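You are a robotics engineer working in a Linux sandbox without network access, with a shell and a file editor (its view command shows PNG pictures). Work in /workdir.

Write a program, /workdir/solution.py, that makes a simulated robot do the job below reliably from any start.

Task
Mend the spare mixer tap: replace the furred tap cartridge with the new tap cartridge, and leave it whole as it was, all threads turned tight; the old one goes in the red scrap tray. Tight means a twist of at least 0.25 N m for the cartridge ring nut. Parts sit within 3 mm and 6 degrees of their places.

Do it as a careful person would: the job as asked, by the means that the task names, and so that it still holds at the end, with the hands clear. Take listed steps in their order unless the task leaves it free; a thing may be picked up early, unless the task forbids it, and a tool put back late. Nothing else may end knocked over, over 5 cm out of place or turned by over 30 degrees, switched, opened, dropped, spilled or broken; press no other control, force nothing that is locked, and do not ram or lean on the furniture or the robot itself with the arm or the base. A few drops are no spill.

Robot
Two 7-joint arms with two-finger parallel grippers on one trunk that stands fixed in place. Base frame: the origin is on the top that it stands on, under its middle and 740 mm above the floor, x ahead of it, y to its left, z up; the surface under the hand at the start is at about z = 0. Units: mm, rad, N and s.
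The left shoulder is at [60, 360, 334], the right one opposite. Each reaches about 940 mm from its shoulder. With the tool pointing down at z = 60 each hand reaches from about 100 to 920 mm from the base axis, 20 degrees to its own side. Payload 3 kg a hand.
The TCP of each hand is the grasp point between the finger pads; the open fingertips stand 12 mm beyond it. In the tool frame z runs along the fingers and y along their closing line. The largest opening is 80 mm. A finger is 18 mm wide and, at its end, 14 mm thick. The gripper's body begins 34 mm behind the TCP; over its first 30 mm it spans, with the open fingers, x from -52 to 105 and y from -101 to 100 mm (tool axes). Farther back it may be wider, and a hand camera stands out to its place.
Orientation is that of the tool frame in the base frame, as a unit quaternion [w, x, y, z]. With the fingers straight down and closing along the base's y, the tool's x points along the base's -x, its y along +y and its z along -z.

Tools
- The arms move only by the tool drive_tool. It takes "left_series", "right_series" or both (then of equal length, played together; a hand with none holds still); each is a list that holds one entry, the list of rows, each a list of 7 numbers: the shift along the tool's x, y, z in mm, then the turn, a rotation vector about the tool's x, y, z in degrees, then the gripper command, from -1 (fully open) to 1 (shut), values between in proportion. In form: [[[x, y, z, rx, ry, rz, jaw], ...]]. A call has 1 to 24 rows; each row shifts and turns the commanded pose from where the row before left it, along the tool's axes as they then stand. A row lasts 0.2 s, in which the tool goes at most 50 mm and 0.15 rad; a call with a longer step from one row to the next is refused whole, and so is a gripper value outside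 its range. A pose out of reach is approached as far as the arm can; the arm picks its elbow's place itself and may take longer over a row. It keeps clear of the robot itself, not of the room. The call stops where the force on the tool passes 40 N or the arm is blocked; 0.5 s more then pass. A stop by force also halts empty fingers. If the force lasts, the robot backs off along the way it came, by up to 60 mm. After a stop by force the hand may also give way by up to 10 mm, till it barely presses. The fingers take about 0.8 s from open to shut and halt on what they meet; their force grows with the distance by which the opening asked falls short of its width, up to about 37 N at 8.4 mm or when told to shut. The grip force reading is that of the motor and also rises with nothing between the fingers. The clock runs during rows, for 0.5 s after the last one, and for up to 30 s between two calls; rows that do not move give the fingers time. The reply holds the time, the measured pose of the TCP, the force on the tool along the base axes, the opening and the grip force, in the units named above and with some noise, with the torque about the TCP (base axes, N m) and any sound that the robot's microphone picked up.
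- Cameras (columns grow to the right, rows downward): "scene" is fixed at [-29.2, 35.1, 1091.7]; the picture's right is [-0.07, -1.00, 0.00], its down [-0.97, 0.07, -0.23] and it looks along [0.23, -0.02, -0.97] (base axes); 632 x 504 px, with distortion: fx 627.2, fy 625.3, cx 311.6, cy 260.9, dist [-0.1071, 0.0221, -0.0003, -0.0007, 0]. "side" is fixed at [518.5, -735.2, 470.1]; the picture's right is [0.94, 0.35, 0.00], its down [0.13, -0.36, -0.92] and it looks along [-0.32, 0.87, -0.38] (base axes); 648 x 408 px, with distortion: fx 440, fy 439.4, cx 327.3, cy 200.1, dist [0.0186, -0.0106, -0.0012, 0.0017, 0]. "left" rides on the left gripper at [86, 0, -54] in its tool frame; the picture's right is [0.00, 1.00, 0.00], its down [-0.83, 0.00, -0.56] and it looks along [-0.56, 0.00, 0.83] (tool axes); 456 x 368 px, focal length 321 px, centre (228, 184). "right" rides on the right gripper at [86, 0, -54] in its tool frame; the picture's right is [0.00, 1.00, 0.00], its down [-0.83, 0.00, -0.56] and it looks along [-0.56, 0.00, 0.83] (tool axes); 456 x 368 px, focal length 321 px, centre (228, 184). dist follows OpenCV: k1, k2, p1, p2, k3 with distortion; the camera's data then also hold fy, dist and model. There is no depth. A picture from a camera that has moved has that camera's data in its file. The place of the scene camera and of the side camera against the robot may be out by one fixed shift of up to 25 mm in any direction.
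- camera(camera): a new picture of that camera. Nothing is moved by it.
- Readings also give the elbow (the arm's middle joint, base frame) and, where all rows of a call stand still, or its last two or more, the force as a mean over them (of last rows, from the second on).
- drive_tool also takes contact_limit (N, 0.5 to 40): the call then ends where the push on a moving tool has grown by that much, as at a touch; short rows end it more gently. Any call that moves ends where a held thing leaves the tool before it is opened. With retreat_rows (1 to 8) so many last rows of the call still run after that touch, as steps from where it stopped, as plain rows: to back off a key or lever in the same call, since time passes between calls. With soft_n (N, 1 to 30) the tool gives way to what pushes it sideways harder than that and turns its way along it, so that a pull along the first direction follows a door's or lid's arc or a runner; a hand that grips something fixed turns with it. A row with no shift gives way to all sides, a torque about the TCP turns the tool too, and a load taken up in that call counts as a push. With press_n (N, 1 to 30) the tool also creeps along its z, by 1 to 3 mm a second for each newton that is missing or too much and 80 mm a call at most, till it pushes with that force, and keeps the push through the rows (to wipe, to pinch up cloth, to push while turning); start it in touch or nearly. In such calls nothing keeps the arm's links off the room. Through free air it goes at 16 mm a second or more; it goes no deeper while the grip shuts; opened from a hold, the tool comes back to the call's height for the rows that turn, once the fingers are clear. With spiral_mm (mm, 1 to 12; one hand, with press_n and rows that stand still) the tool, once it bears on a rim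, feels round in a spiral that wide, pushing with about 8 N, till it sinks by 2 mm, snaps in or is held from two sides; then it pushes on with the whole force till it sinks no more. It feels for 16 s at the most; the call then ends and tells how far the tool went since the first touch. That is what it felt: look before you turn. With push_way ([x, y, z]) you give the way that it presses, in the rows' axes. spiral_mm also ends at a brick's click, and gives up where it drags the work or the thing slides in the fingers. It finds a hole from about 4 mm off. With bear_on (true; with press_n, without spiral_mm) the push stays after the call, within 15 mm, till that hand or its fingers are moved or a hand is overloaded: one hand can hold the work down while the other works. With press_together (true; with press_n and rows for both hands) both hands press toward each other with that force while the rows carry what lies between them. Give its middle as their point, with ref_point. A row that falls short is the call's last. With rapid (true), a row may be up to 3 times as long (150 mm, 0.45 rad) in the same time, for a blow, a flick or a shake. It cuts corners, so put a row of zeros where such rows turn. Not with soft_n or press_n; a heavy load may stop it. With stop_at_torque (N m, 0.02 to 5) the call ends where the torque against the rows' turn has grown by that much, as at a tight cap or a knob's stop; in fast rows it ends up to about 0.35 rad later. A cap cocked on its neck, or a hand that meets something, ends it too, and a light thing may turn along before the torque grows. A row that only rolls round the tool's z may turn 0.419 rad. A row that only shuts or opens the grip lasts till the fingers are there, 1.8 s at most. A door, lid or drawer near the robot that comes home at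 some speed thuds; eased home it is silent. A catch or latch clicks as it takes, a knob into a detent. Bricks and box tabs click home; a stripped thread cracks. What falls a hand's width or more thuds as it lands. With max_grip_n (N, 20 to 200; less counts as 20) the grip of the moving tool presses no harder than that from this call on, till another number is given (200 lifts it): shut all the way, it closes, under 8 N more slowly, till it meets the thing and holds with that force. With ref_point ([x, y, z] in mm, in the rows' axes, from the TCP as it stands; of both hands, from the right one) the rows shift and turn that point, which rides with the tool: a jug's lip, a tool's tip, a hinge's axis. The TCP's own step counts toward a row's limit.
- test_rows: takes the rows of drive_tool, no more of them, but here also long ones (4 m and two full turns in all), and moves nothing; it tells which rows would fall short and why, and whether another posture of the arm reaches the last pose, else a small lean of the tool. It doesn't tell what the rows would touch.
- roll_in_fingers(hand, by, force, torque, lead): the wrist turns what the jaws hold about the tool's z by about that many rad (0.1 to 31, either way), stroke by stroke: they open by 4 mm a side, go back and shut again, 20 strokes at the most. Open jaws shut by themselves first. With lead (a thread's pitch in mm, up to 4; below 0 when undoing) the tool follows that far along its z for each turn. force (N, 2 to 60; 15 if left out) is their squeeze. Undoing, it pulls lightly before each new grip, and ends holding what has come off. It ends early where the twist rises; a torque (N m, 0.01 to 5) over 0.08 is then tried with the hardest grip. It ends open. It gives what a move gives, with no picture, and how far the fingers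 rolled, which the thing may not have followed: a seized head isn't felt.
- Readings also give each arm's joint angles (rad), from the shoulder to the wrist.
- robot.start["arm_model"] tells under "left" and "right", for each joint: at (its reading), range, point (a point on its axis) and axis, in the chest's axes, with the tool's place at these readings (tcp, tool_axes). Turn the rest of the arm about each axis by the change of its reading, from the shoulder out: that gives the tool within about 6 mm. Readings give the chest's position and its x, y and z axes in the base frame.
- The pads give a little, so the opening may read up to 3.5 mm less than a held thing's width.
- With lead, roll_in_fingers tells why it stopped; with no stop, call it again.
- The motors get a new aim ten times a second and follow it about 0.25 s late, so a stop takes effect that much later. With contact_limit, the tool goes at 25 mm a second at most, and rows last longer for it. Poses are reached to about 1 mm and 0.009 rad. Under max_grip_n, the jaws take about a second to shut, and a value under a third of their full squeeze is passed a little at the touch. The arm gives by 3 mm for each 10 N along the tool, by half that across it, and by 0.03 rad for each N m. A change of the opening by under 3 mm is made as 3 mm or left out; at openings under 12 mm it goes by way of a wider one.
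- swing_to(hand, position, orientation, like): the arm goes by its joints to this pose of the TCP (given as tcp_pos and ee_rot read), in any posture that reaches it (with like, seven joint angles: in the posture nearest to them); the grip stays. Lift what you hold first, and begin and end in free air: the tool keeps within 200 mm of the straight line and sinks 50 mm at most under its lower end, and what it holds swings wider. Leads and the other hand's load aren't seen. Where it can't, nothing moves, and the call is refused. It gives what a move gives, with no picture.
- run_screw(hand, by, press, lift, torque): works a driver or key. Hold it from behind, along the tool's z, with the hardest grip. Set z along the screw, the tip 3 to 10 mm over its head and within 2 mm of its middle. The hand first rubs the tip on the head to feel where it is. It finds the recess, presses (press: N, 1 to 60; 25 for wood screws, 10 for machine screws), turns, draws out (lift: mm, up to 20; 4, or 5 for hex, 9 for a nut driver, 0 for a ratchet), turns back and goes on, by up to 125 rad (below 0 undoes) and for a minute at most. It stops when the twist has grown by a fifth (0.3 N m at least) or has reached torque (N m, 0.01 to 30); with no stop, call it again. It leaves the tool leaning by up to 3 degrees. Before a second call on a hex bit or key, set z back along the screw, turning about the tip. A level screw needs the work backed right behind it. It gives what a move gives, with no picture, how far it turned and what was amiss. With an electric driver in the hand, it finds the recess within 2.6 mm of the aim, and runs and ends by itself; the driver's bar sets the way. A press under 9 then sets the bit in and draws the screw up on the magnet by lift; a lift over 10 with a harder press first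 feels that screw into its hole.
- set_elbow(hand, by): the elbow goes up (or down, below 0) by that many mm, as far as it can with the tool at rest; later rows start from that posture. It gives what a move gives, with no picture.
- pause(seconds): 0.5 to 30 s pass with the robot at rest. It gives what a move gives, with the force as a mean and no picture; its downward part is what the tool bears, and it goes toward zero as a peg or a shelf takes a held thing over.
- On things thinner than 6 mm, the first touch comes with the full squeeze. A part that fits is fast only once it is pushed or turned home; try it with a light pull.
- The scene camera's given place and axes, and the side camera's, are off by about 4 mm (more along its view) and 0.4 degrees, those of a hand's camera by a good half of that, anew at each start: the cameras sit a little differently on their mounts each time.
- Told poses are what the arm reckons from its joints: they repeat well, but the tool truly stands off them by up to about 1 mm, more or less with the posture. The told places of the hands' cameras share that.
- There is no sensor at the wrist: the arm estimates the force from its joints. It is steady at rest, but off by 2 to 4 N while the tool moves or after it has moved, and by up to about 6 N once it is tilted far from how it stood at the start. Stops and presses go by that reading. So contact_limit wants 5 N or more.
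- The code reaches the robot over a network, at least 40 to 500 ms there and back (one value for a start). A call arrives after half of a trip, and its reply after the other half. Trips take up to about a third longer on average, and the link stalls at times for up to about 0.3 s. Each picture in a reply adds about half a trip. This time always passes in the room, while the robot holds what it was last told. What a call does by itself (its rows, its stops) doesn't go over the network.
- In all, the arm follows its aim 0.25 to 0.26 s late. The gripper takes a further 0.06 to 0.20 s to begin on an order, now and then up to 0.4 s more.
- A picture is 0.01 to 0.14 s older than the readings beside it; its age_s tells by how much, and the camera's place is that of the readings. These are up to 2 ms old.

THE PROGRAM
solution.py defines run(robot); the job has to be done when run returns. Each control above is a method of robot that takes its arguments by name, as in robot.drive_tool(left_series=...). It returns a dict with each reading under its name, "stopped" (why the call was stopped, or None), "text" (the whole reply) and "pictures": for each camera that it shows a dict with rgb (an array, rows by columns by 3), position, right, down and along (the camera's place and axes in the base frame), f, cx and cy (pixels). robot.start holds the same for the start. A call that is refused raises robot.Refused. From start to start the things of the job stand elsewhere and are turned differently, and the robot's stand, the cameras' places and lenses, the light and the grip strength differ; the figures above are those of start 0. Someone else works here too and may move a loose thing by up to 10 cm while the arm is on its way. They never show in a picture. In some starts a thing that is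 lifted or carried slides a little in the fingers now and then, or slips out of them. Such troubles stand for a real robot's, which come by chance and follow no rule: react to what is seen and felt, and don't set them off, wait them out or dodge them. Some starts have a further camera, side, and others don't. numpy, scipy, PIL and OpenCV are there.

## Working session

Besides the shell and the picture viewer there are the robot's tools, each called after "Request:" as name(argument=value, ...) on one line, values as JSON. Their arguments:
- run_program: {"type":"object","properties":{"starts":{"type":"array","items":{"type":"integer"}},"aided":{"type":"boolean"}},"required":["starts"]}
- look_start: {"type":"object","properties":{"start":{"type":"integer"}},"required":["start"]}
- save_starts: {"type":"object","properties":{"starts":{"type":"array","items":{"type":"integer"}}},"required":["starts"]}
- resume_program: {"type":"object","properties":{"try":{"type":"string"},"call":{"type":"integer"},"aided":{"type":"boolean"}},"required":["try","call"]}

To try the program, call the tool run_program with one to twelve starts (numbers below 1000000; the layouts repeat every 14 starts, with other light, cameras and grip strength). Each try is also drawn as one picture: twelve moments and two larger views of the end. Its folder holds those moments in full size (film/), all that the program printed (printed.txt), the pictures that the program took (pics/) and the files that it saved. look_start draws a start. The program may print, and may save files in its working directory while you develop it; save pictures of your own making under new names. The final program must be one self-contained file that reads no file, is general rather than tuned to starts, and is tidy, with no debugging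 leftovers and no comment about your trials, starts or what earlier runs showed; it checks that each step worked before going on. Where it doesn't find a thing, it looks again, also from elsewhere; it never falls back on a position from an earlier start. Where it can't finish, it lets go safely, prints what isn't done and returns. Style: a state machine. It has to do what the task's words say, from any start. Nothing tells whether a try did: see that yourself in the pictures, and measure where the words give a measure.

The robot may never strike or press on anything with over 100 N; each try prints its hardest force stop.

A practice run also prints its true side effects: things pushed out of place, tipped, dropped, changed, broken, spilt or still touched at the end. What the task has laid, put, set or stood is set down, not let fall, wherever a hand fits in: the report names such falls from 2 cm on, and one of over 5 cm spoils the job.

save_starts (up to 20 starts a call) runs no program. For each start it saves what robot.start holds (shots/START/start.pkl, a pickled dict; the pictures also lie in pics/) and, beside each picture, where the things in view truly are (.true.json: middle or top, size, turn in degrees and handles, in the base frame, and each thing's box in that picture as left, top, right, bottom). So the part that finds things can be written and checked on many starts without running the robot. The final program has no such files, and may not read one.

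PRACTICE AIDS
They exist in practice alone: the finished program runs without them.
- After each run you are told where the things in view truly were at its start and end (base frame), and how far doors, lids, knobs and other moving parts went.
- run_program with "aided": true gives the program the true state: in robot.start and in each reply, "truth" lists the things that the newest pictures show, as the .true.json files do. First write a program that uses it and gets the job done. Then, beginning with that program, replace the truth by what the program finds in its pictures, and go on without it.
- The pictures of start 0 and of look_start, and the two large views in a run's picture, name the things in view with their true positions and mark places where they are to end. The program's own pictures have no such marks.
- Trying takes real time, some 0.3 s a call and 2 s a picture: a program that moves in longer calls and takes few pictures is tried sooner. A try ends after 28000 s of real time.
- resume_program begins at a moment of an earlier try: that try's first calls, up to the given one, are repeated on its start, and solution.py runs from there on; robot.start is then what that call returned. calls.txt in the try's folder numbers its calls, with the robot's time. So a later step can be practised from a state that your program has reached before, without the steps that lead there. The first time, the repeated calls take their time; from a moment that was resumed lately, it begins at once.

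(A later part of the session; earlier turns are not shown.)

```bash
cd /workdir; sed -n 1,420p dev/src/f_job.py
```

```text
# --------------------------------------------------------------------------------------- job

HOVER = 65.0            # a grasp is looked at from this far back
HAND_HEIGHT = 105.0     # the least height of an empty hand on its way
CARRY_HEIGHT = 40.0     # how high a part is lifted off the table
SAG = 20.0              # how much lower a part may hang that has slipped
TIGHT_TWIST = 0.5       # N m, twice what the ring nut needs
SEEN = 0.22             # the share of its edges from which on a thing counts as seen
FLAT = (5, 5, 0, 0, 0, 5)       # leeways for a fit: on a level surface, and any way at all
FREE = (5, 5, 5, 9, 9, 9)
PITCHES = (0, -12, -25, -35, 12, 22, 28)                            # of the grasps worth trying
LEVER_TURNS = np.array([0, 12, -12, 24, -24, 180, 168, 192, 156, 204.0])     # of the hand against the handle


class State(Enum):
    SURVEY = auto()         # map the table from above
    MEASURE_TAP = auto()    # find the tap exactly with the hand's camera
    DECIDE = auto()         # choose the next step from where the parts are
    FETCH = auto()          # take a part up from the table, or pull it off the tap
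    UNSCREW = auto()        # undo the ring nut and lift it off
    PARK = auto()           # stand the held part on the table
    SCRAP = auto()          # set the old cartridge down in the tray
    MOUNT = auto()          # put the held part on the tap
    TIGHTEN = auto()        # screw the ring nut tight
    SEARCH = auto()         # look for a part that is not where it was
    RECOVER = auto()        # get clear after a step has gone wrong
    RESCUE = auto()         # put down a part that has slipped but still hangs in the fingers
    INSPECT = auto()        # look the finished job over and withdraw
    GIVE_UP = auto()        # let go safely and say what is not done
    DONE = auto()


class Job:
    """The state machine. Each state does one step, checks it, and returns the next state."""

    STEPS, TROUBLES = 160, 14       # it gives up after so many of either

    def __init__(self, robot):
        self.robot, self.room = robot, Room()
        self.arms = [Arm(robot, side, self.room) for side in ("left", "right")]
        self.worker = self.arm = None       # the arm that works on the tap, and the one that is in use
        self.tap = self.tray = None
        self.overheads, self.close_views = [], []
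        self.scene_shift = np.zeros(3)      # the error of the scene camera's told place
        self.measured = False
        self.lies = {}                      # the parts that are not in the hand, as last seen
        self.lost = {}                      # the parts to be searched for, with the places where they last were
        self.part = None                    # the part that the present step is about
        self.hold = None                    # how it lies in the tool's axes, while it is held
        self.screwed = THREAD_TURN          # how far the ring nut is turned on
        self.strokes = None                 # the yaws between which the hand can turn the ring nut
        self.lever_costs = None             # what speaks against each of the LEVER_TURNS on the tap
        self.scrapped, self.fitted = False, []
        self.tried_tray = set()             # the arms that cannot reach the tray

    def run(self):
        state, troubles = State.SURVEY, 0
        for step in count():
            if state is State.DONE:
                return
            try:
                if state is not State.GIVE_UP and (step > self.STEPS or troubles > self.TROUBLES):
                    raise Stuck("too much has gone wrong")
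                state = getattr(self, state.name.lower())()
            except (Trouble, self.robot.Refused) as trouble:
                print(f"{state.name.lower()}: {trouble}")
                state, troubles = State.RECOVER, troubles + 1
            except Stuck as reason:
                print(f"Giving up: {reason}.")
                state = State.GIVE_UP

    # The states.

    def survey(self):
        pictures = self.robot.start["pictures"]
        self.overheads = [View(pictures["scene"])]
        self.close_views = [View(pictures[arm.side]) for arm in self.arms]
        self.spot_layout()
        for arm in self.arms[::-1]:
            self.put_away(arm)
        self.overheads.insert(0, self.overhead())
        self.spot_layout()
        arm = self.bring_out(self.arms[0]) if self.tap is None or self.tray is None else self.arms[0]
        self.arm, rest = arm, arm.pose
        for twist in (0, 1.6 * arm.twist_middle):
            if arm.travel(rest + [0, 0, 0, twist, 0]):
                self.close_views.append(arm.look())
        self.spot_layout()
        if self.tap is None or self.tray is None:
            raise Stuck("the tap or the scrap tray is nowhere to be seen")
        self.worker = self.arms[0]
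        return State.MEASURE_TAP

    def measure_tap(self):
        arm, rough, whole = self.bring_out(self.worker), self.tap.foot, assembly([LEVER, NUT, OLD])
        poses = self.poses_over(rough, 235.0)
        costs, views = arm.cost(poses, 0), []
        while not views:
            pose = arm.reach(poses, costs, 0)
            if pose is None:
                raise Stuck("the tap cannot be made out from close by")
            costs[abs(wrap(poses[:, 3] - pose[3])) < 25] = np.inf
            view = arm.look()
            found = search(whole, [Lie.standing(rough, 0, turn) for turn in range(0, 360, 6)], view, 36, FLAT)
            found = fit(whole, found.lie, [view], (5, 5, 3, 0, 0, 5))
            views = [view] * int(found.share > 0.3)
        self.place_tap(found.lie)
        for z, sides in ((225, (0, 1)), (175, (1, 0.5, 0))):
            low, high = self.yaw_window(z, 140, 80)
            for side in sides:
                if arm.travel(pose_at(self.tap.foot, z, low + side * (high - low))):
                    arm.raise_elbow()
                    views.append(arm.look())
        tap, arm.mount = calibrate(whole, self.tap, views)
        self.place_tap(tap)

        self.scene_shift = tap.foot - rough
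        for view in self.overheads:
            view.origin = view.told_origin + self.scene_shift
        self.overheads.append(self.overhead())
        self.close_views += views
        self.measured = True
        self.spot_layout()
        self.strokes = self.yaw_window(NUT.seat + NUT.grip, 120, NUT.width + 16)
        self.lever_costs = self.rate_lever_turns()
        if NEW not in self.lies:
            self.lost[NEW] = tap.foot
        return State.DECIDE

    def decide(self):
        due = next((part for part in (NEW, NUT, LEVER) if part not in self.fitted), None)
        in_the_way = [part for part in (LEVER, NUT, OLD, NEW) if part not in self.fitted and self.on_tap(part)]
        if self.hold:
            if self.part is OLD:
                return State.SCRAP
            return State.MOUNT if self.part is due and self.scrapped and not in_the_way else State.PARK
        if self.lost:
            self.part = next(iter(self.lost))
            return State.SEARCH
        if due is NUT and in_the_way == [NUT] and self.on_thread():
            return State.TIGHTEN
        self.part = in_the_way[0] if in_the_way else due if self.scrapped else OLD
        if self.part is None:
            return State.INSPECT
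        return State.UNSCREW if self.part is NUT and self.on_thread() else State.FETCH

    def fetch(self):
        part, lie = self.part, self.lies[self.part]
        from_tap, ignore = self.on_tap(part), self.around(part)
        poses, widths, costs = self.grasps(part, lie)
        opening = min(widths[costs.argmin()] + (26 if from_tap else 34), 80)
        back = max(HOVER, HAND_HEIGHT - lie.at(part.middle)[2])
        for arm in self.arms:
            total = costs + arm.cost(poses, back, ignore + ["arms"] * (arm is not self.arm), opening)
            if np.isfinite(total).any():
                self.bring_out(arm).jaws(opening)
                pose = arm.reach(poses, total, back)
                if pose is not None:
                    break
        else:
            raise Stuck(f"neither hand can get at the {part.name}")
        width, grasp = widths[(poses == pose).all(axis=1)][0], Lie.of_tool(pose).within(lie)

        for distance in (28, 0):
            if not self.see_again(part):
                arm.move(backed_off(pose, back))
                return self.lose(part, lie.at(part.middle))
            tool = grasp.out_of(self.lies[part])
            if apart(tool.foot, pose) > 9 and distance:
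                return State.DECIDE
            self.approach(backed_off(pose_of(tool.foot, tool.axes), distance))
        self.close_on(width)
        self.take_up(self.lies[part])
        self.lift(from_tap)
        return State.DECIDE

    def unscrew(self):
        low, high = self.strokes
        arm = self.grip_nut(low)
        while True:
            self.screwed -= high - low
            self.stroke(high)
            if self.screwed < 240:
                z = arm.measured()[2]
                arm.move(raised(arm.pose, 4.5), rest=3)
                if arm.measured()[2] > z + 3 and arm.force()[2] > -5:
                    break
            if self.screwed < -THREAD_TURN:
                raise Stuck("the ring nut does not come loose")
            self.grip_nut(low, again=True)
        self.screwed = 0.0
        self.take_up(Lie.standing(self.tap.foot, arm.measured()[2] - NUT.grip))
        self.lift(True)
        return State.DECIDE

    def park(self):
        arm, part = self.arm, self.part
        poses, costs = self.free_spots()
        pose = arm.reach(raised(poses, CARRY_HEIGHT), costs, 0, onward=-CARRY_HEIGHT)
        if pose is None:
            raise Stuck(f"there is no room for the {part.name}")
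        lie = self.set_down(0.0)
        if lie.tilt > 8:
            return self.lose(part, lie.at(part.middle))
        self.note(part, Lie.standing(lie.foot, 0, lie.heading))
        return State.DECIDE

    def scrap(self):
        arm, height = self.arm, TRAY_RIM + 18
        for _ in range(4):
            poses, costs = self.tray_poses()
            if arm.reach(raised(poses, height - TRAY_FLOOR), costs, 0, onward=TRAY_FLOOR - height) is None:
                if arm.side in self.tried_tray:
                    raise Stuck("the scrap tray is out of reach")
                self.tried_tray.add(arm.side)
                return State.PARK
            floor = spot_tray_floor(arm.look(), self.tray.foot)
            if floor is not None and apart(floor, self.held().at(OLD.middle)) < 25:
                break
            self.find_tray(floor)
        else:
            raise Trouble("the scrap tray is not under the hand")
        arm.move(arm.pose + np.r_[(floor - self.held().at(OLD.middle))[:2] / 2, 0, 0, 0])
        lie = self.set_down(TRAY_FLOOR)
        self.note(OLD, lie)
        self.scrapped = self.shows_in_tray(arm.look())
        return State.DECIDE if self.scrapped else self.lose(OLD, lie.foot)

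    def mount(self):
        arm, part = self.arm, self.part
        entry = MOUTH if part is NEW else STEM_TOP
        home = part.seat + (THREAD_PITCH * THREAD_TURN / 360 if part is NUT else 0)
        if arm is not self.worker or abs(self.upright_pitch()) > (27 if part is NEW else 14):
            return State.PARK
        if part is LEVER:
            yaws = [self.tap.heading + arm.measured()[3] - self.held().heading]
        elif part is NUT:
            yaws = self.strokes[1] - np.arange(0, 30, 5.0)
        else:
            yaws = np.arange(0, 360, 15.0)
        poses = np.array([self.pose_for(self.tap.foot, home, yaw) for yaw in yaws])
        costs = arm.cost(raised(poses, -8 * (part is NEW)), 0, self.around(part)) + np.arange(len(yaws)) * (part is NUT) * 5
        pose = arm.reach(raised(poses, entry + 20 - home), costs, 0, onward=home - entry - 20)
        if pose is None:
            return State.PARK

        for ahead, aside in ((0, 0), (0, 0), (1.6, 0), (-1.6, 0), (0, 1.6), (0, -1.6)):
            view = arm.look()
            self.see_held(view)
            aim = self.see_tap(view).foot + ahead * level(pose[3]) + aside * level(pose[3] + 90)
            arm.move(self.pose_for(aim, entry + 5, pose[3]), rest=2)
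            arm.settle(0.5)
            arm.lower(self.pose_for(aim, home - 1, pose[3]))
            if part is LEVER and self.held().foot[2] > home + 3.5:
                arm.feel_in()
            if self.held().foot[2] < home + 3.5:
                break
            arm.move(raised(arm.pose, entry + 20 - self.held().foot[2]), step=8, rest=1)
        else:
            print(f"The {part.name} does not go on; taking it anew.")
            return State.PARK

        arm.press({NEW: 26, NUT: 7, LEVER: 33}[part], 5)
        self.note(part, Lie.standing(self.tap.foot, home, self.tap.heading))
        self.release()
        for _ in range(2):
            if part is LEVER and not arm.latched:
                self.press_lever()
        if not self.check_seat(part, home) or part is LEVER and not arm.latched:
            return self.lose(part, self.tap.foot)
        if part is not NUT:
            self.fitted.append(part)
        return State.DECIDE

    def tighten(self):
        low, high = self.strokes
        arm = self.grip_nut(high)
        while self.screwed < THREAD_TURN - 90:
            turn = min(high - low, THREAD_TURN - 70 - self.screwed)
            self.screwed += turn
            if self.stroke(high - turn, stop_at_torque=0.6):
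                self.screwed = THREAD_TURN
            self.grip_nut(high, again=True)
        for _ in range(8):
            tight = arm.roll(by=6.0, force=60, torque=TIGHT_TWIST, lead=THREAD_PITCH)
            if tight:
                break
        self.screwed = THREAD_TURN
        self.note(NUT, Lie.standing(self.tap.foot, NUT.seat))
        self.release()
        arm.untwist()
        if not tight or not self.check_seat(NUT, NUT.seat):
            raise Trouble("the ring nut is not tight on its seat")
        self.fitted.append(NUT)
        return State.DECIDE

    def search(self):
        part = self.part
        self.room.things["unseen"] = [block(self.tap.foot, 170, 45)]
        for place in self.places_to_search(self.lost[part]):
            view = self.look_at(place, 265)
            for guess in self.guesses(part, view, place) if view else ():
                lie = self.confirm(part, guess, view)
                if lie:
                    del self.lost[part], self.room.things["unseen"]
                    self.note(part, lie)
                    return State.DECIDE
        raise Stuck(f"the {part.name} is nowhere to be found")

    def recover(self):
        arm = self.arm
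        if arm is None or not self.measured:
            raise Stuck("the tap could not be measured")
        grip, arm.grip = arm.grip, 0.0
        arm.grip = opening = arm.jaws(arm.opening)
        if self.hold and opening < 4:
            self.lose(self.part, self.held().at(self.part.middle))
        if self.hold and opening < grip - 3:
            return State.RESCUE
        if not self.hold:
            arm.jaws(max(opening + 16, 40))
        arm.move(raised(arm.pose, 25 if self.hold else 60), step=8, rest=1)
        if self.hold:
            self.see_held(arm.look())
        return State.DECIDE

    def rescue(self):
        arm, lie = self.arm, self.held()
        self.take_up(Lie(lie.foot - SAG * UP, lie.axes))
        places, _ = self.free_places()
        poses = arm.pose + (places - point(lie.foot, self.part.lowest(self.held()) - 15)) @ np.eye(3, 5)
        if arm.reach(poses, apart(poses, arm.pose) / 2 + arm.cost(poses, 0), 0) is None:
            raise Stuck(f"there is no room for the {self.part.name}")
        self.lower_and_let_go()
        return self.lose(self.part, arm.pose)

    def inspect(self):
        for arm in self.arms:
            self.put_away(arm)
        if not self.worker.latched:
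            self.fitted.remove(LEVER)
            return State.DECIDE
        if not self.shows_in_tray(self.overhead()):
            view = self.look_at(self.tray.foot, 265)
            if view and not self.shows_in_tray(view):
                self.scrapped = False
                return self.lose(OLD, self.tray.foot)
            self.put_away(self.arm)
        print("The tap has its new cartridge, and the old one is in the scrap tray.")
        return State.DONE

    def give_up(self):
        undone = [f"the {part.name} is not fitted" for part in (NEW, NUT, LEVER) if part not in self.fitted]
        print("Not done:", "; ".join(["the old cartridge is not in the tray"] * (not self.scrapped) + undone))
        for step in (self.park, self.lower_and_let_go, lambda: self.put_away(self.arm)):
            with suppress(Trouble, Stuck, self.robot.Refused):
                if self.arm and (self.hold or step != self.park):
                    step()
        return State.DONE

    # What is where.

    def note(self, part, lie):
        self.lies[part] = lie
        self.room.things[part.name] = [block(centre, centre[2] + 0.7 * radius, radius) for centre, radius in
                                       zip(lie.at(part.balls[:, :3]), part.balls[:, 3])]

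    def forget(self, part):
        self.lies.pop(part, None)
        self.room.things.pop(part.name, None)

    def lose(self, part, place):
        print(f"Looking for the {part.name}.")
        self.forget(part)
        self.lost[part], self.hold, self.arm.load = place, None, NO_LOAD
        return State.DECIDE

    def take_up(self, lie):
        """From now on the part, which lies so, rides with the hand."""
        self.forget(self.part)
        self.hold = lie.within(self.arm.tool())
        self.arm.load = np.c_[self.hold.at(self.part.balls[:, :3]), self.part.balls[:, 3]]

    def held(self):
        return self.hold.out_of(self.arm.tool())

    def on_tap(self, part):
        middle = self.lies[part].at(part.middle) if part in self.lies else None
        return middle is not None and apart(middle, self.tap.foot) < 35 and middle[2] > 65

    def on_thread(self):
        return self.on_tap(NUT) and self.lies[NUT].foot[2] < NUT.seat + 7.5

    def around(self, part):
        """The things that the hand may come close to when it handles this part."""
        if part in self.lies and not self.on_tap(part):
            return [part.name]
        return ["tap", part.name] + [other.name for other in self.lies if self.on_tap(other)]

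    def place_tap(self, lie):
        tap = self.tap = Lie.standing(lie.foot, 0, lie.heading)
        self.room.things["tap"] = [block(tap.foot, MOUTH, 26), block(tap.foot, 7, 0, tap.heading, PLATE),
                                   block(tap.foot, 18, 0, tap.heading, PLINTH),
                                   block(tap.at((55, 0, 0)), 75, 15, tap.heading, (50, 0))]
        for part in (LEVER, NUT, OLD):
            self.note(part, Lie.standing(tap.foot, part.seat, tap.heading))

    def place_tray(self, place, heading):
        self.tray = Lie.standing(place, 0, heading)
        self.room.things["tray"] = [block(place, TRAY_RIM, 12, heading, np.array(TRAY) - 10)]

    # Seeing.

    def overhead(self):
        view = View(self.robot.camera(camera="scene")["pictures"]["scene"])
        view.origin = view.told_origin + self.scene_shift
        return view

    def spot_layout(self):
        """Take from the pictures so far where the things roughly are, and map the room round them."""
```

```bash
cd /workdir; sed -n 421,801p dev/src/f_job.py
```

```text
        def first(spot):
            return next((found for found in map(spot, self.overheads + self.close_views) if found is not None), None)

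        tap, tray, blue = None if self.measured else first(spot_tap), first(spot_tray), first(spot_blue)
        if tap is not None:
            self.tap = Lie.standing(tap)
            self.room.things["tap"] = [block(tap, 150, 125)]
            self.arms.sort(key=lambda arm: abs(apart(tap, arm.shoulder) - 500))
        if tray is not None:
            self.place_tray(*tray[:2])
        if blue is not None:
            self.note(NEW, Lie.standing(blue))
        small = [(thing.foot, half[0] + 10) for thing, half in ((self.tap, PLATE), (self.tray, TRAY)) if thing]
        self.room.map(self.overheads, self.close_views, small)

    def see_tap(self, view):
        """Where this picture shows the tap; seen from the pose of the work, it shares that pose's errors."""
        seated = [part for part in self.lies if self.on_tap(part)]
        found = fit(assembly(seated), self.tap, [view], (0.7, 0.7, 0.7, 0, 0, 0))
        return found.lie if found.share > SEEN else self.tap

    def see_again(self, part):
        """Check from close by that the part is where it was, and bring its lie up to date."""
        lie, view = self.lies[part], self.arm.look()
        found = search(part.solids, [lie], view, 14 if not self.on_tap(part) else 2, FLAT)
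        if found.share > SEEN:
            self.note(part, found.lie)
        return found.share > SEEN or self.screwed > 0 and self.on_tap(part) or part is OLD and self.on_tap(part)

    def see_held(self, view):
        """Measure how the part lies in the fingers now: it may have slid down or swung."""
        tool, long = self.arm.tool(), self.part in (OLD, NEW)
        leeway = (0.7 * long, 2, 4, 0, 3 * long, 0)
        guesses = [self.hold.nudged(np.array([*tool.axes[2] * -slide, 0, swing, 0]))
                   for slide, swing in [(0, 0), (3.5, 0), (7, 0)] + [(0, 7), (0, -7)] * long]
        fits = [fit(self.part.solids, guess.out_of(tool), [view], leeway, tool) for guess in guesses]
        found = max(fits, key=lambda found: found.gain * (1.12 if found is fits[0] else 1))
        if found.share > 0.15:
            self.take_up(found.lie)

    def check_seat(self, part, z):
        """Tell whether a picture shows the part on the tap's axis at this height."""
        view = self.arm.look()
        tap = self.see_tap(view)
        found = best_of(fit(part.solids, Lie.standing(tap.foot, tap.foot[2] + z + rise, tap.heading), [view],
                            (0.3, 0.3, 3, 0, 0, 4)) for rise in (0, 4.5))
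        error = found.lie.within(tap)
        return found.share > 0.09 and abs(error.foot[2] - z) < 2.5 and (part is not LEVER or abs(wrap(error.heading)) < 4)

    def shows_in_tray(self, view):
        """Tell whether this picture shows something of the old cartridge's size amid the tray's red."""
        points = GRID + 0.7 * TRAY_RIM * UP
        red = (view.from_above(view.red, points) > 0.5) & (apart(GRID, self.tray.foot) < 190)
        if not red.any():
            return False
        inside = cv2.fillConvexPoly(np.zeros(red.shape, np.uint8), cv2.convexHull(max(blobs(red), key=len)), 1)
        other = cv2.erode(inside, disc(2)) & (view.from_above(~view.red & ~view.table, points) > 0.5)
        return cv2.morphologyEx(other, cv2.MORPH_OPEN, disc(2)).any()

    def find_tray(self, floor):
        """The tray is not where it was: go by the piece of it that shows, or look for it from above."""
        if floor is None:
            self.put_away(self.arm)
            found = spot_tray(self.overhead())
            self.bring_out(self.arm)
            if found is None:
                raise Trouble("the scrap tray is not to be seen")
        self.place_tray(*((floor, self.tray.heading) if floor is not None else found[:2]))

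    def look_at(self, place, distance, unlike=None):
        """A hand's picture of a place from this far, if possible from another side than a given view; or None."""
        target = point(place, 110 if apart(place, self.tap.foot) < 30 else 15)
        poses = np.array([pose_at(target, target[2], yaw, pitch)
                          for yaw in np.arange(0, 360, 15.0) for pitch in (0, -15, -30, 15)])
        poses[:, :3] -= tool_axes(poses) @ (CAMERA + distance * CAMERA_AIM)
        poses[:, 2] = np.maximum(poses[:, 2], HAND_HEIGHT)
        costs = abs(poses[:, 4] + 5) / 3
        if unlike:
            costs += np.maximum(75 - abs(wrap(poses[:, 3] - bearing(target - unlike.origin))), 0) / 2
        for arm in self.arms:
            total = costs + arm.cost(poses, 0, ["arms"] * (arm is not self.arm), 80.0)
            if np.isfinite(total).any():
                self.bring_out(arm).jaws(80)
                if arm.reach(poses, total, 0) is not None:
                    return arm.look()
        return None

    def places_to_search(self, last):
        """Where a part was last, then what shows from above, then all over the table."""
        yield last
        for arm in self.arms:
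            self.put_away(arm)
        yield from [spot for spot in spot_loose(self.overhead(), last, 900) if not self.explained(spot)][:5]
        places = GRID[40::40, 12::40].reshape(-1, 3)
        places = places[self.room.clearance(places, 0.0, self.arm, self.room.things) > 0]
        yield from places[np.argsort(apart(places, last))][:14]

    def explained(self, spot):
        return self.room.clearance(spot[None] + 20 * UP, 0.0, self.arm, ["unseen", "tray"])[0] < 4

    def surface(self, place):
        """The height of what a thing at this place rests on."""
        for thing, half, z in ((self.tap, PLINTH, 18.0), (self.tap, PLATE, 6.5), (self.tray, TRAY, TRAY_FLOOR)):
            if (abs(thing.local(point(place, 0))[:2]) < half).all():
                return z
        return 0.0

    def guesses(self, part, view, place):
        """Fits of the part to what this picture shows round the place, the best first."""
        spots = [spot for spot in spot_loose(view, place, 180)
                 if not self.explained(spot) and view.project(spot)[1] < 0.8 * len(view.rgb)]
        fits = [search(part.solids, part.rests(spot, self.surface(spot)), view, 20, FLAT) for spot in spots[:5]]
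        if apart(place, self.tap.foot) < 150:
            lies = [Lie.standing(self.tap.foot, part.seat + rise, heading) for rise in (0, 5, 10)
                    for heading in range(0, 360, 8 if part is LEVER else 360)]
            fits.append(search(part.solids, lies, view, 2, (2, 2, 4, 5, 5, 5)))
        return sorted((found for found in fits if found.share > 0.17), key=lambda found: -found.share)[:3]

    def confirm(self, part, guess, first):
        """Look at a guess closely from another side. Returns the part's lie, if both pictures show it."""
        place = guess.lie.at(part.middle)
        second = self.look_at(place, 175, first)
        if second is None:
            return None
        lies = [guess.lie]
        if place[2] < 65:
            lies.append(search(part.solids, part.rests(place, self.surface(place)), second, 12, FLAT).lie)
        found = best_of(fit(part.solids, lie, [first, second], FLAT) for lie in lies)
        free = best_of(fit(part.solids, lie, [first, second], FREE) for lie in lies)
        if free.gain > 1.25 * found.gain and self.arm is self.worker:
            found = free
        pixels = second.project(found.lie.at(part.middle)).astype(int)
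        blue = second.blue[max(pixels[1] - 25, 0):pixels[1] + 25, max(pixels[0] - 25, 0):pixels[0] + 25].mean() > 0.15
        return found.lie if found.share > SEEN and blue == (part is NEW) else None

    # Choosing poses.

    def poses_over(self, place, z):
        return np.array([pose_at(place, z, yaw) for yaw in np.arange(0, 360, 15.0)])

    def yaw_window(self, z, most, opening):
        """With the hand over the tap: the widest range of yaw, up to the given one, that it has at this height."""
        arm = self.worker
        yaws = bearing(self.tap.foot - arm.shoulder) + arm.twist_middle + np.arange(-140, 141, 5.0)
        poses = np.array([pose_at(self.tap.foot, z, yaw) for yaw in yaws])
        room = np.minimum(arm.clearance(poses, ["tap"] + [part.name for part in (LEVER, NUT, OLD, NEW)], opening), 45)
        steps = most // 5
        while steps > 5:
            least = np.lib.stride_tricks.sliding_window_view(room, steps + 1).min(axis=1)
            first = np.argmax(least - abs(np.arange(len(least)) - len(least) / 2) / 10)
            if least[first] < 8:
                steps -= 1
                continue
            barred = [end for end, beyond in ((first, -4), (first + steps, 4))
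                      if not arm.can_turn(poses[first + steps // 2], poses[end] + [0, 0, -2, beyond, 0])]
            if not barred:
                return yaws[first], yaws[first + steps]
            room[barred] = 0
        raise Stuck("there is no room to turn the hand over the tap")

    def rate_lever_turns(self):
        """With the hand over the tap: what speaks against each turn of the hand for pressing the lever on."""
        arm = self.worker
        poses = np.array([pose_at(self.tap.foot, LEVER.seat + LEVER.grip, self.tap.heading + turn) for turn in LEVER_TURNS])
        costs = arm.cost(poses, HOVER, ["tap"] + [part.name for part in (LEVER, NUT, OLD, NEW)], 68.0)
        cramped = [np.isinf(cost) or not arm.can_turn(pose, raised(pose, -14)) for pose, cost in zip(poses, costs)]
        return np.minimum(costs + abs(wrap(LEVER_TURNS)) / 12 + 20 * np.array(cramped), 80)

    def grasps(self, part, lie):
        """Poses that take hold of the part, with its width at each and what speaks against each."""
        axis, floor, slanted = lie.axes[:, 2], part.lowest(lie), 8 < lie.tilt < 172
        if slanted:
            yaws = bearing(axis) + np.array([0.0, 180.0])
        elif part is LEVER:
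            yaws = bearing(lie.axes[:, 0]) + (LEVER_TURNS if lie.tilt < 90 else np.array([90, -90, 70, -70, 110, -110]))
        else:
            yaws = np.arange(0, 360, 15.0)
        against = np.zeros(len(yaws))
        if part is LEVER and lie.tilt <= 8:
            against = 1.5 * self.lever_costs
        options = []
        for (rank, (height, width)), (yaw, cost), pitch in product(enumerate(part.grips), zip(yaws, against), PITCHES):
            if pitch and self.on_tap(part) and not slanted:
                continue
            pose = np.r_[lie.at((0, 0, height)), yaw, pitch]
            rise = max(floor + 1 + fingertip_drop(pitch) - pose[2], 0)
            pose = raised(pose, rise)
            fingers = lie.local(Lie.of_tool(pose).at(FINGERS + np.sign(FINGERS) * [0, width / 2, 0]))
            if rise > 4 or any(solid.holds(fingers).any() for solid in part.solids):
                continue
            upright = wrap(pitch + np.degrees(np.arctan2(axis @ level(yaw), axis[2])) + 20) - 20
            if part is OLD:
                cost += abs(pitch)
            else:
                cost += min(abs(upright), 25) * 1.2 + 2 * max(-45 - upright, upright - 20, 0)
            options.append((pose, width, cost + 12 * (rank if lie.tilt < 45 else len(part.grips) - 1 - rank)))
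        if not options:
            raise Stuck(f"the {part.name} lies so that it cannot be gripped")
        return map(np.array, zip(*options))

    def upright_pitch(self):
        """The pitch at which the held part would be upright."""
        return wrap(20 - np.degrees(np.arctan2(self.hold.axes[0, 2], -self.hold.axes[2, 2]))) - 20

    def pose_for(self, place, z, yaw, pitch=None):
        """The pose that has the held part over the place, its lowest point at z; upright, if no pitch is given."""
        pose = pose_at(place, z, yaw, self.upright_pitch() if pitch is None else pitch)
        lie = self.hold.out_of(Lie((0, 0, 0), tool_axes(pose)))
        pose[:3] -= point(lie.at(self.part.middle) if lie.tilt > 8 else lie.foot, self.part.lowest(lie))
        return pose

    def can_set_down(self, pitch):
        pose = self.pose_for((0, 0), 0, 0, pitch)
        return pose[2] > fingertip_drop(pitch) - 1 and (Lie.of_tool(pose).at(HAND[:, :3])[:, 2] - HAND[:, 3]).min() > 4

    def free_places(self):
        """Places of free table within the worker's reach, and the room round each."""
        places = GRID[::3, ::3].reshape(-1, 3)
        reach = apart(places, self.worker.shoulder)
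        places = places[(places[:, 0] > 80) & (apart(places, self.tap.foot) < 520) & (reach > 320) & (reach < 780)]
        room = self.room.clearance(places + 15 * UP, 0.0, self.arm)
        between = np.linspace(places, self.tap.foot, 12) + 40 * UP
        usable = (room > 26) & (self.room.clearance(between, 0.0, self.arm, self.room.things).min(axis=0) > 0)
        if not usable.any():
            raise Stuck(f"there is no room for the {self.part.name}")
        return places[usable], room[usable]

    def free_spots(self):
        """Poses that set the held part down as upright as can be, on free table where the worker can take it again."""
        arm, part = self.arm, self.part
        pitch = next(pitch for pitch in np.linspace(self.upright_pitch(), 0, 60) if self.can_set_down(pitch) or not pitch)
        places, room = self.free_places()
        wanted = 45 if abs(pitch - self.upright_pitch()) < 8 else 90
        costs = apart(places, self.tap.foot) / 12 - np.minimum(room, wanted) / 2

        yaws = np.arange(0, 360, 20.0)
        poses = places[:, None] @ np.eye(3, 5) + np.array([self.pose_for((0, 0), 0, yaw, pitch) for yaw in yaws])
        again = places[:, None] @ np.eye(3, 5) + np.array([pose_at((0, 0), part.grip, yaw) for yaw in yaws])
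        if part is LEVER:
            turn = LEVER_TURNS[self.lever_costs.argmin()]
            again[..., 3] += self.hold.out_of(Lie.of_tool(pose_at((0, 0), 0, 0, pitch))).heading + turn
        load, arm.load = arm.load, NO_LOAD
        regrasp = self.worker.cost(again, HOVER, ["arms"] * (arm is not self.worker), 80.0)
        arm.load = load
        regrasp = regrasp if part is LEVER else regrasp.min(axis=1, keepdims=True)
        twisting = abs(arm.polar(poses)[..., 3] - arm.polar(arm.pose)[3]) / 30
        costs = costs[:, None] + twisting + np.minimum(regrasp, 200) + arm.cost(poses, 0, opening=70.0)
        best = np.arange(len(places)), costs.argmin(axis=1)
        return poses[best], costs[best]

    def tray_poses(self):
        """Poses that set the old cartridge down in the tray, standing or lying."""
        arm, poses, costs = self.arm, [], []
        outward = bearing(self.tray.foot - arm.shoulder)
        for pitch, twist in product(np.arange(-35, 21, 5.0), range(-120, 121, 30)):
            tilt = abs(wrap(pitch - self.upright_pitch()))
            if self.can_set_down(pitch):
                poses.append(self.pose_for(self.tray.foot + 8 * level(outward), TRAY_FLOOR, outward + twist, pitch))
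                costs.append(min(tilt, abs(tilt - 90)) * 0.8)
        poses = np.array(poses)
        return poses, costs + arm.cost(poses, HOVER, ["tray"], 50.0)

    # Going places.

    def put_away(self, arm):
        """An idle arm goes up and aside; one beside the tap points away from it, to leave the most room."""
        if arm.way_back is not None:
            return
        outward = np.sign(arm.shoulder[1])
        poses = arm.aloft(outward * np.arange(30.0, -70, -10))
        if not any(arm.travel(pose) for pose in poses[arm.clearance(poses) > arm.ROOMY]):
            if not arm.travel(arm.home):
                raise Stuck(f"the {arm.side} arm cannot withdraw")
        arm.swing(arm.pose)
        arm.way_back = arm.polar(arm.pose)[0]
        if self.tap and apart(self.tap.foot, arm.shoulder) < 420 and arm is not self.arms[0] and len(self.fitted) < 3:
            arm.sweep(outward * np.clip(abs(wrap(bearing(arm.shoulder - self.tap.foot))) - 10, 80, 150))

    def bring_out(self, arm):
        for other in self.arms:
            if other is not arm:
                self.put_away(other)
        if arm.way_back is not None:
            turn = arm.polar(arm.pose)[0]
            for turn in np.linspace(turn, arm.way_back, int(np.ceil(abs(turn - arm.way_back) / 50)) + 1)[1:]:
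                arm.swing(arm.aloft(turn))
        self.arm, arm.way_back = arm, None
        return arm

    # Handling.

    def approach(self, pose):
        if self.arm.move(pose, step=8, rest=2, contact_limit=12):
            raise Trouble(f"something is in the way of the {self.part.name}")
        self.arm.settle(0.8)

    def close_on(self, width):
        self.arm.grip = self.arm.jaws(width + 6, width + 3, width, width - 3, 0, 0)
        if abs(self.arm.grip - width) > 4.5:
            raise Trouble(f"the fingers closed to {self.arm.grip:.0f} mm, not on the {self.part.name}")

    def lift(self, from_tap):
        arm, low = self.arm, self.part.lowest(self.held())
        if from_tap:
            top = STEM_TOP if self.on_tap(OLD) or self.on_tap(NEW) else MOUTH
            arm.move(raised(arm.pose, max(top + 14 - low, 14)), step=4, rest=1)
        else:
            arm.move(raised(arm.pose, CARRY_HEIGHT), step=10, rest=1)
        self.see_held(arm.look())

    def set_down(self, z):
        """Lower the held part till it touches the surface at this height, and let go. Returns how it lay then."""
        arm = self.arm
        self.see_held(arm.look())
        arm.lower(raised(arm.pose, z - 3 - self.part.lowest(self.held())))
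        lie = self.held()
        if self.part.lowest(lie) > z + 10:
            self.room.things[f"obstacle {len(self.room.things)}"] = [block(lie.foot, self.part.lowest(lie), 30)]
            raise Trouble(f"the {self.part.name} has touched something on its way down")
        arm.ease()
        self.release()
        return lie

    def release(self):
        arm = self.arm
        width = float(arm.read("opening"))
        self.hold, arm.load = None, NO_LOAD
        arm.jaws(width + 3, width + 9, width + 26)
        arm.move(backed_off(arm.pose, 35))
        arm.move(raised(arm.pose, max(HOVER - 35, HAND_HEIGHT - arm.pose[2])), rest=1)
        arm.settle()

    def lower_and_let_go(self):
        arm = self.arm
        if self.hold:
            arm.move(pose_at(arm.pose, fingertip_drop(arm.pose[4]) + 2, *arm.pose[3:]), step=3, contact_limit=7)
        if arm.opening == 0:
            self.release()

    def nut_pose(self, place, yaw):
        undone = THREAD_TURN - np.clip(self.screwed, 0, THREAD_TURN)
        return pose_at(place, NUT.seat + NUT.grip + THREAD_PITCH * undone / 360, yaw)

    def grip_nut(self, yaw, again=False):
        """Take hold of the ring nut on its thread: coming from afar, or again after a stroke."""
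        self.part, arm, pose = NUT, self.bring_out(self.worker), self.nut_pose(self.tap.foot, yaw)
        if again:
            arm.move(self.nut_pose(arm.pose, arm.pose[3]))
            arm.jaws(NUT.width + 16)
            arm.drive(np.linspace(arm.pose, pose, int(np.ceil(abs(yaw - arm.pose[3]) / 22)) + 1)[1:])
            arm.settle()
        else:
            arm.jaws(NUT.width + 24)
            if arm.reach(pose[None], [0], HOVER) is None:
                raise Stuck("the hand cannot get at the ring nut")
            self.approach(pose)
            arm.pose = pose
        self.close_on(NUT.width)
        return arm

    def stroke(self, yaw, **options):
        """Turn the gripped nut to this yaw, following its thread; screwing on, bear on it a little."""
        arm = self.arm
        pose = raised(self.nut_pose(self.tap.foot, yaw), -1.5 * (yaw < arm.pose[3]))
        rows = int(np.ceil(abs(yaw - arm.pose[3]) / 12))
        return arm.drive([*np.linspace(arm.pose, pose, rows + 1)[1:], pose], **options)

    def press_lever(self):
        """Press the lever home with the shut fingers."""
        arm = self.arm
        arm.jaws(0)
        top = pose_at(self.tap.foot, LEVER.seat + 27 + FINGERTIP, arm.pose[3])
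        arm.move(raised(top, 40))
        arm.lower(top)
        arm.press(35, 6)
        arm.move(raised(top, 40))
        arm.jaws(68)


def run(robot):
    Job(robot).run()
```

```bash
cd /workdir; cat dev/log.py dev/dbg.py dev/drop.py dev/ed.py; ls runs | tail -20
```

```text
# ---- dev only
import pickle, time as _time
np.set_printoptions(precision=1, suppress=True, linewidth=220)
class Spy:
    """Wraps the robot: prints each call, saves pictures with truth."""
    def __init__(s, robot, verbose=True):
        s.r=robot; s.start=robot.start; s.last=robot.start; s.Refused=robot.Refused; s.n=0; s.tag=''; s.log=[]; s.verbose=verbose
        s.truth={t['name']:t for t in robot.start.get('truth') or []}
    def __getattr__(s,name):
        def call(**kw):
            try: r=getattr(s.r,name)(**kw)
            except s.Refused as e:
                _p('   REFUSED',name,e); raise
            s.n+=1
            if name=='camera':
                c=kw['camera']; p=dict(r['pictures'][c]); p['rgb']=cv2.imencode('.png',p['rgb'][...,::-1])[1]
                for t in r.get('truth') or []: s.truth[t['name']]=t
                import sys; f=sys._getframe(1); st=[]
                while f and len(st)<4: st.append(f.f_code.co_name); f=f.f_back
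                rec=dict(n=s.n,cam=c,tag=s.tag,stack=st,pic=p,truth=r.get('truth'),rd={k:v for k,v in s.last.items() if k not in('pictures','truth','arm_model')})
                with open('log.pkl','ab') as o: pickle.dump(rec,o)
                if True: _p(f'  {s.n} pic {c} {st[1:3]}',' | '.join(f"{t['name'][:6]} {[int(v) for v in t['centre']]} {t['yaw']:.0f} {t['tilt']}" for t in r.get('truth') or [] if any(k in t['name'] for k in('cartridge','lever'))))
            elif name=='test_rows':
                bad=[v for k,v in r.items() if 'fall short' in k and v]
                if bad: _p(f'  {s.n} test short',str(bad)[:150])
            else:
                s.last=r; h=kw.get('hand') or ('left' if 'left_series' in kw else 'right')
                ex=[l for l in r['text'].split('\n') if not l.startswith(('chest','left_','right_','t:','right joints','left joints','stopped'))]
                R=Rotation.from_quat(np.roll(r[h+'_ee_rot'],-1)).as_matrix(); yaw=bearing(R[:,1])-90; pit=np.degrees(np.arctan2(R[:,2]@level(yaw),-R[2,2]))
                _p(f"  {s.n} {name[:5]} {h[0]} t{r['t']:.0f} {np.array(r[h+'_tcp_pos'])} {wrap(yaw):.1f} {pit:.1f} F{np.array(r.get(h+'_mean force',r[h+'_wrist_force']))} Mz{r[h+'_ft_torque'][2]} o{r[h+'_opening']} g{r[h+'_gripper_force']:.0f} q3 {r[h+'_joint angles'][2]:.1f}",(r['stopped'] or '')[:60],str(ex)[:120] if ex else '')
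            return r
        return call

# ---- dev only
VERBOSE=False
NAMES={LEVER:'mixer lever',NUT:'cartridge ring nut',OLD:'furred tap cartridge',NEW:'new tap cartridge'}
def _p(*a): open('dbg.txt','a').write(' '.join(str(x) for x in a)+'\n')
_fit=fit
def _wrap(name,cls=Job):
    f=getattr(cls,name)
    def g(s,*a,**k):
        n=s.robot.n; r=f(s,*a,**k)
        ex=''
        if name=='see_held': ex=f'{s.hold.foot} up {s.upright_pitch():.1f}'
        if name=='see_tap': ex=f'{r.foot-s.tap.foot}'
        if name in('see_again','confirm'): l=r if name=='confirm' else s.lies.get(a[0]); ex=f'{a[0].name} {l.foot} h{l.heading:.0f} t{l.tilt:.0f}' if l else ''
        if name=='guesses': ex=str([(f.lie.foot.round().tolist(),round(f.lie.tilt),round(float(f.share),2)) for f in r])
        _p('   ',s.robot.n,name,r if isinstance(r,(bool,np.bool_)) else '',ex,f'share {LAST[0].share:.2f}' if cls is Job else ''); return r
    setattr(cls,name,g)
LAST=[Fit(None,0,0)]
def fit(*a,**k):
    LAST[0]=_fit(*a,**k); return LAST[0]
for _n in 'see_held see_tap see_again confirm guesses check_seat shows_in_tray'.split(): _wrap(_n)
for _n in 'roll'.split(): _wrap(_n,Arm)
_yw=Job.yaw_window
def _y(s,*a): r=_yw(s,*a); _p('    window',a,np.array(r)); return r
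Job.yaw_window=_y
def _state(name):
    f=getattr(Job,name)
    def g(s):
        if name!='decide':
            _p(s.robot.n,f"t{s.robot.last['t']:.0f}",name.upper(),s.part.name if s.part else '',s.arm.side if s.arm else '')
            try: open(f'job{s.robot.n}.pkl','wb').write(pickle.dumps(dict(state=name,screwed=s.screwed,scrapped=s.scrapped,fitted=[p.name for p in s.fitted]))) if False else None
            except Exception: pass
        return f(s)
    setattr(Job,name,g)
for _s in State:
    if _s is not State.DONE: _state(_s.name.lower())
def run(robot):
    Job(Spy(robot,VERBOSE)).run()
_rl=Job.rate_lever_turns
def _r(s): r=_rl(s); _p('    lever turns',r); return r
Job.rate_lever_turns=_r
_bo=best_of
def best_of(f): LAST[0]=_bo(f); return LAST[0]

# ---- dev only: let go of the part for a moment, to practise recoveries
import random as _random
_rng=None; _left={}
_drive=Arm.drive
def _dropping(s,poses,openings=None,**o):
    job=JOB[0]
    if len(s.load) and not o and not openings and len(poses)>2 and job.hold and _left.get(job.part.name,0)>0 and _rng.random()<DROP_P:
        k=_rng.randrange(1,len(poses)); k=min(k,22); _left[job.part.name]-=1
        s.call('drive_tool',**s.series(np.array(poses[:k+1]),[0.]*(k-1)+[s.grip+3]*2)); s.pose=np.array(poses[k]); _p('   DROPPED',job.part.name,s.pose)
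        s.call('drive_tool',**s.series(np.array([s.pose]*3),[s.grip+3,0,0]))
        if s.read('opening')<s.grip-3: raise Trouble('dropped')
        if k+1==len(poses): return False
        poses=poses[k+1:]
    return _drive(s,poses,openings,**o)
Arm.drive=_dropping
DROP_P=0.35; JOB=[None]
def run(robot):
    global _rng
    _rng=_random.Random(int(robot.start['pictures']['scene']['rgb'].sum())); _left.update({p.name:2 for p in(LEVER,NUT,OLD,NEW)})
    JOB[0]=Job(Spy(robot)); JOB[0].TROUBLES=30; JOB[0].run()
a='/workdir/dev/src/a_head.py'; b='/workdir/dev/src/b_view.py'; c='/workdir/dev/src/c_survey.py'
d='/workdir/dev/src/d_parts.py'; e='/workdir/dev/src/e_motion.py'; j='/workdir/dev/src/f_job.py'
def sub(f,x,y,n=1):
    s=open(f).read(); assert s.count(x)==n,(f,x,s.count(x)); open(f,'w').write(s.replace(x,y))
def between(f,x,y,new):
    s=open(f).read(); assert s.count(x)==1,(x,s.count(x)); i=s.index(x); k=s.index(y,i+len(x)); open(f,'w').write(s[:i]+new+s[k:])
033_start35
034_start35
035_start35
036_start35
037_start29
038_start30
038_start31
038_start32
038_start36
038_start37
038_start38
038_start39
038_start40
038_start41
039_start42
039_start43
039_start44
039_start48
039_start49
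039_start51
```

```bash
cd /workdir; cat runs/039_start44/dbg.txt | cut -c1-200; cat runs/039_start44/printed.txt; ls runs/039_start44
```

```text
0 t0 SURVEY  
  2 drive l t3 [423.1 570.8 429.8] 30.1 0.1 F[-1.8 -0.4 -1.4] Mz-0.11 o79.9 g0 q3 -0.1  
  3 swing l t4 [423.5 570.3 429.7] 29.9 -0.0 F[-2.5 -0.8 -0.1] Mz-0.08 o79.9 g0 q3 -0.0  
  4 drive l t16 [203.5 755.  429.5] 69.9 0.1 F[-1.1 -3.4  1. ] Mz-0.12 o79.9 g0 q3 -0.3  
  5 swing l t18 [204.1 754.5 430. ] 69.8 0.1 F[-1.2 -0.2  1.1] Mz-0.11 o79.9 g0 q3 -0.0  
  6 drive l t32 [-107.9  819.8  429.8] 109.7 -0.1 F[-1.8 -0.1  0.1] Mz-0.13 o79.9 g0 q3 -0.4  
  7 swing l t33 [-107.1  820.3  429.8] 109.7 -0.1 F[-3.5 -0.5  1.2] Mz-0.11 o79.9 g0 q3 -0.1  
  8 drive l t47 [-364.5  605.   430.2] 150.0 0.0 F[-2.3  1.1 -0.1] Mz-0.11 o79.9 g0 q3 -0.4  
  9 swing l t49 [-364.3  604.3  429.9] 150.0 0.0 F[-3.5  0.   2.4] Mz-0.08 o79.9 g0 q3 -0.1  
  11 drive r t52 [ 479.9 -360.3  430.9] 0.0 0.0 F[ 0.9 -1.  -1.9] Mz-0.03 o79.9 g0 q3 -0.3  
  12 swing r t54 [ 480.2 -359.9  429.7] -0.1 -0.1 F[ 1.1 -0.1 -0.1] Mz-0.03 o79.9 g0 q3 0.0  
  13 pic scene ['survey', 'g'] new ta [336, 303, 34] -82 0 | cartri [210, 290, 96] 180 0 | mixer  [210, 324, 129] 180 0
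  15 pic right ['survey', 'g'] new ta [336, 303, 34] -82 0 | cartri [210, 290, 96] 180 0 | mixer  [210, 324, 129] 180 0
  17 drive r t58 [ 480.2 -359.9  430. ] 72.0 -0.1 F[ 1.  -0.6 -0.2] Mz-0.09 o79.9 g0 q3 -0.2  
  18 pic right ['survey', 'g'] new ta [336, 303, 34] -82 0 | cartri [210, 290, 96] 180 0 | mixer  [210, 324, 129] 180 0
18 t58 MEASURE_TAP  right
  20 drive r t66 [211.6 310.3 234.6] 135.0 -0.1 F[1.2 0.6 0.2] Mz-0.13 o79.9 g0 q3 0.4  
  21 pic right ['measure_tap', 'g'] new ta [336, 303, 34] -82 0 | cartri [210, 290, 96] 180 0 | mixer  [210, 324, 129] 180 0
  23 test short ['row 8 (row 8: the arm would meet the other arm; short by 0.0 mm and 0.105 rad; no clear posture reaches the last pose from here; it does with the to
    window (225, 140, 80) [101.8 196.8]
  27 drive r t73 [211.2 288.  225.3] 101.9 0.1 F[ 1.3  0.7 -1.8] Mz-0.14 o79.9 g0 q3 0.3  
  28 pic right ['measure_tap', 'g'] new ta [336, 303, 34] -82 0 | cartri [210, 290, 96] 180 0 | mixer  [210, 324, 129] 180 0
  30 drive r t76 [211.1 288.1 225.1] -162.9 -0.1 F[ 1.1  0.8 -0.9] Mz-0.07 o79.9 g0 q3 0.6  
  31 set_e r t78 [211.4 288.  225.1] -163.1 -0.0 F[ 1.1  0.7 -0.9] Mz-0.25 o79.9 g0 q3 0.4  
  32 pic right ['measure_tap', 'g'] new ta [336, 303, 34] -82 0 | cartri [210, 290, 96] 180 0 | mixer  [210, 324, 129] 180 0
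    window (175, 140, 80) [101.8 206.8]
  36 drive r t80 [211.4 288.8 175.6] -153.2 -0.1 F[ 1.4  1.1 -0.2] Mz-0.27 o79.9 g0 q3 0.4  
  37 pic right ['measure_tap', 'g'] new ta [336, 303, 34] -82 0 | cartri [210, 290, 96] 180 0 | mixer  [210, 324, 129] 180 0
  39 drive r t82 [211.  287.8 174.8] 154.2 0.1 F[-0.6  2.1 -0.2] Mz-0.01 o79.9 g0 q3 0.2  
  40 pic right ['measure_tap', 'g'] new ta [336, 303, 34] -82 0 | cartri [210, 290, 96] 180 0 | mixer  [210, 324, 129] 180 0
  42 drive r t85 [210.9 288.3 174.6] 101.9 -0.1 F[ 0.3 -1.  -0.9] Mz-0.14 o79.9 g0 q3 0.1  
  43 pic right ['measure_tap', 'g'] new ta [336, 303, 34] -82 0 | cartri [210, 290, 96] 180 0 | mixer  [210, 324, 129] 180 0
  44 pic scene ['measure_tap', 'g'] new ta [336, 303, 34] -82 0 | cartri [210, 290, 96] 180 0 | mixer  [210, 324, 129] 180 0
44 t85 GIVE_UP  right
  46 drive r t93 [ 480.7 -360.3  430.2] 0.0 0.0 F[-1.1  0.7  0.1] Mz-0.23 o79.9 g0 q3 -0.4  
  47 swing r t95 [ 480.1 -359.3  430. ] 0.1 -0.1 F[0.2 0.4 0.3] Mz-0.11 o79.9 g0 q3 -0.0  
Giving up: there is no room to turn the hand over the tap.
Not done: the old cartridge is not in the tray; the new cartridge is not fitted; the ring nut is not fitted; the lever is not fitted
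calls.txt
dbg.txt
film
film.png
log.pkl
pics
printed.txt
solution.py
```

Request:
save_starts(starts=[44])

```text
shots/44: start.pkl, pics/000_scene.true.json, pics/000_right.true.json, pics/000_left.true.json, pics/000_side.true.json
```

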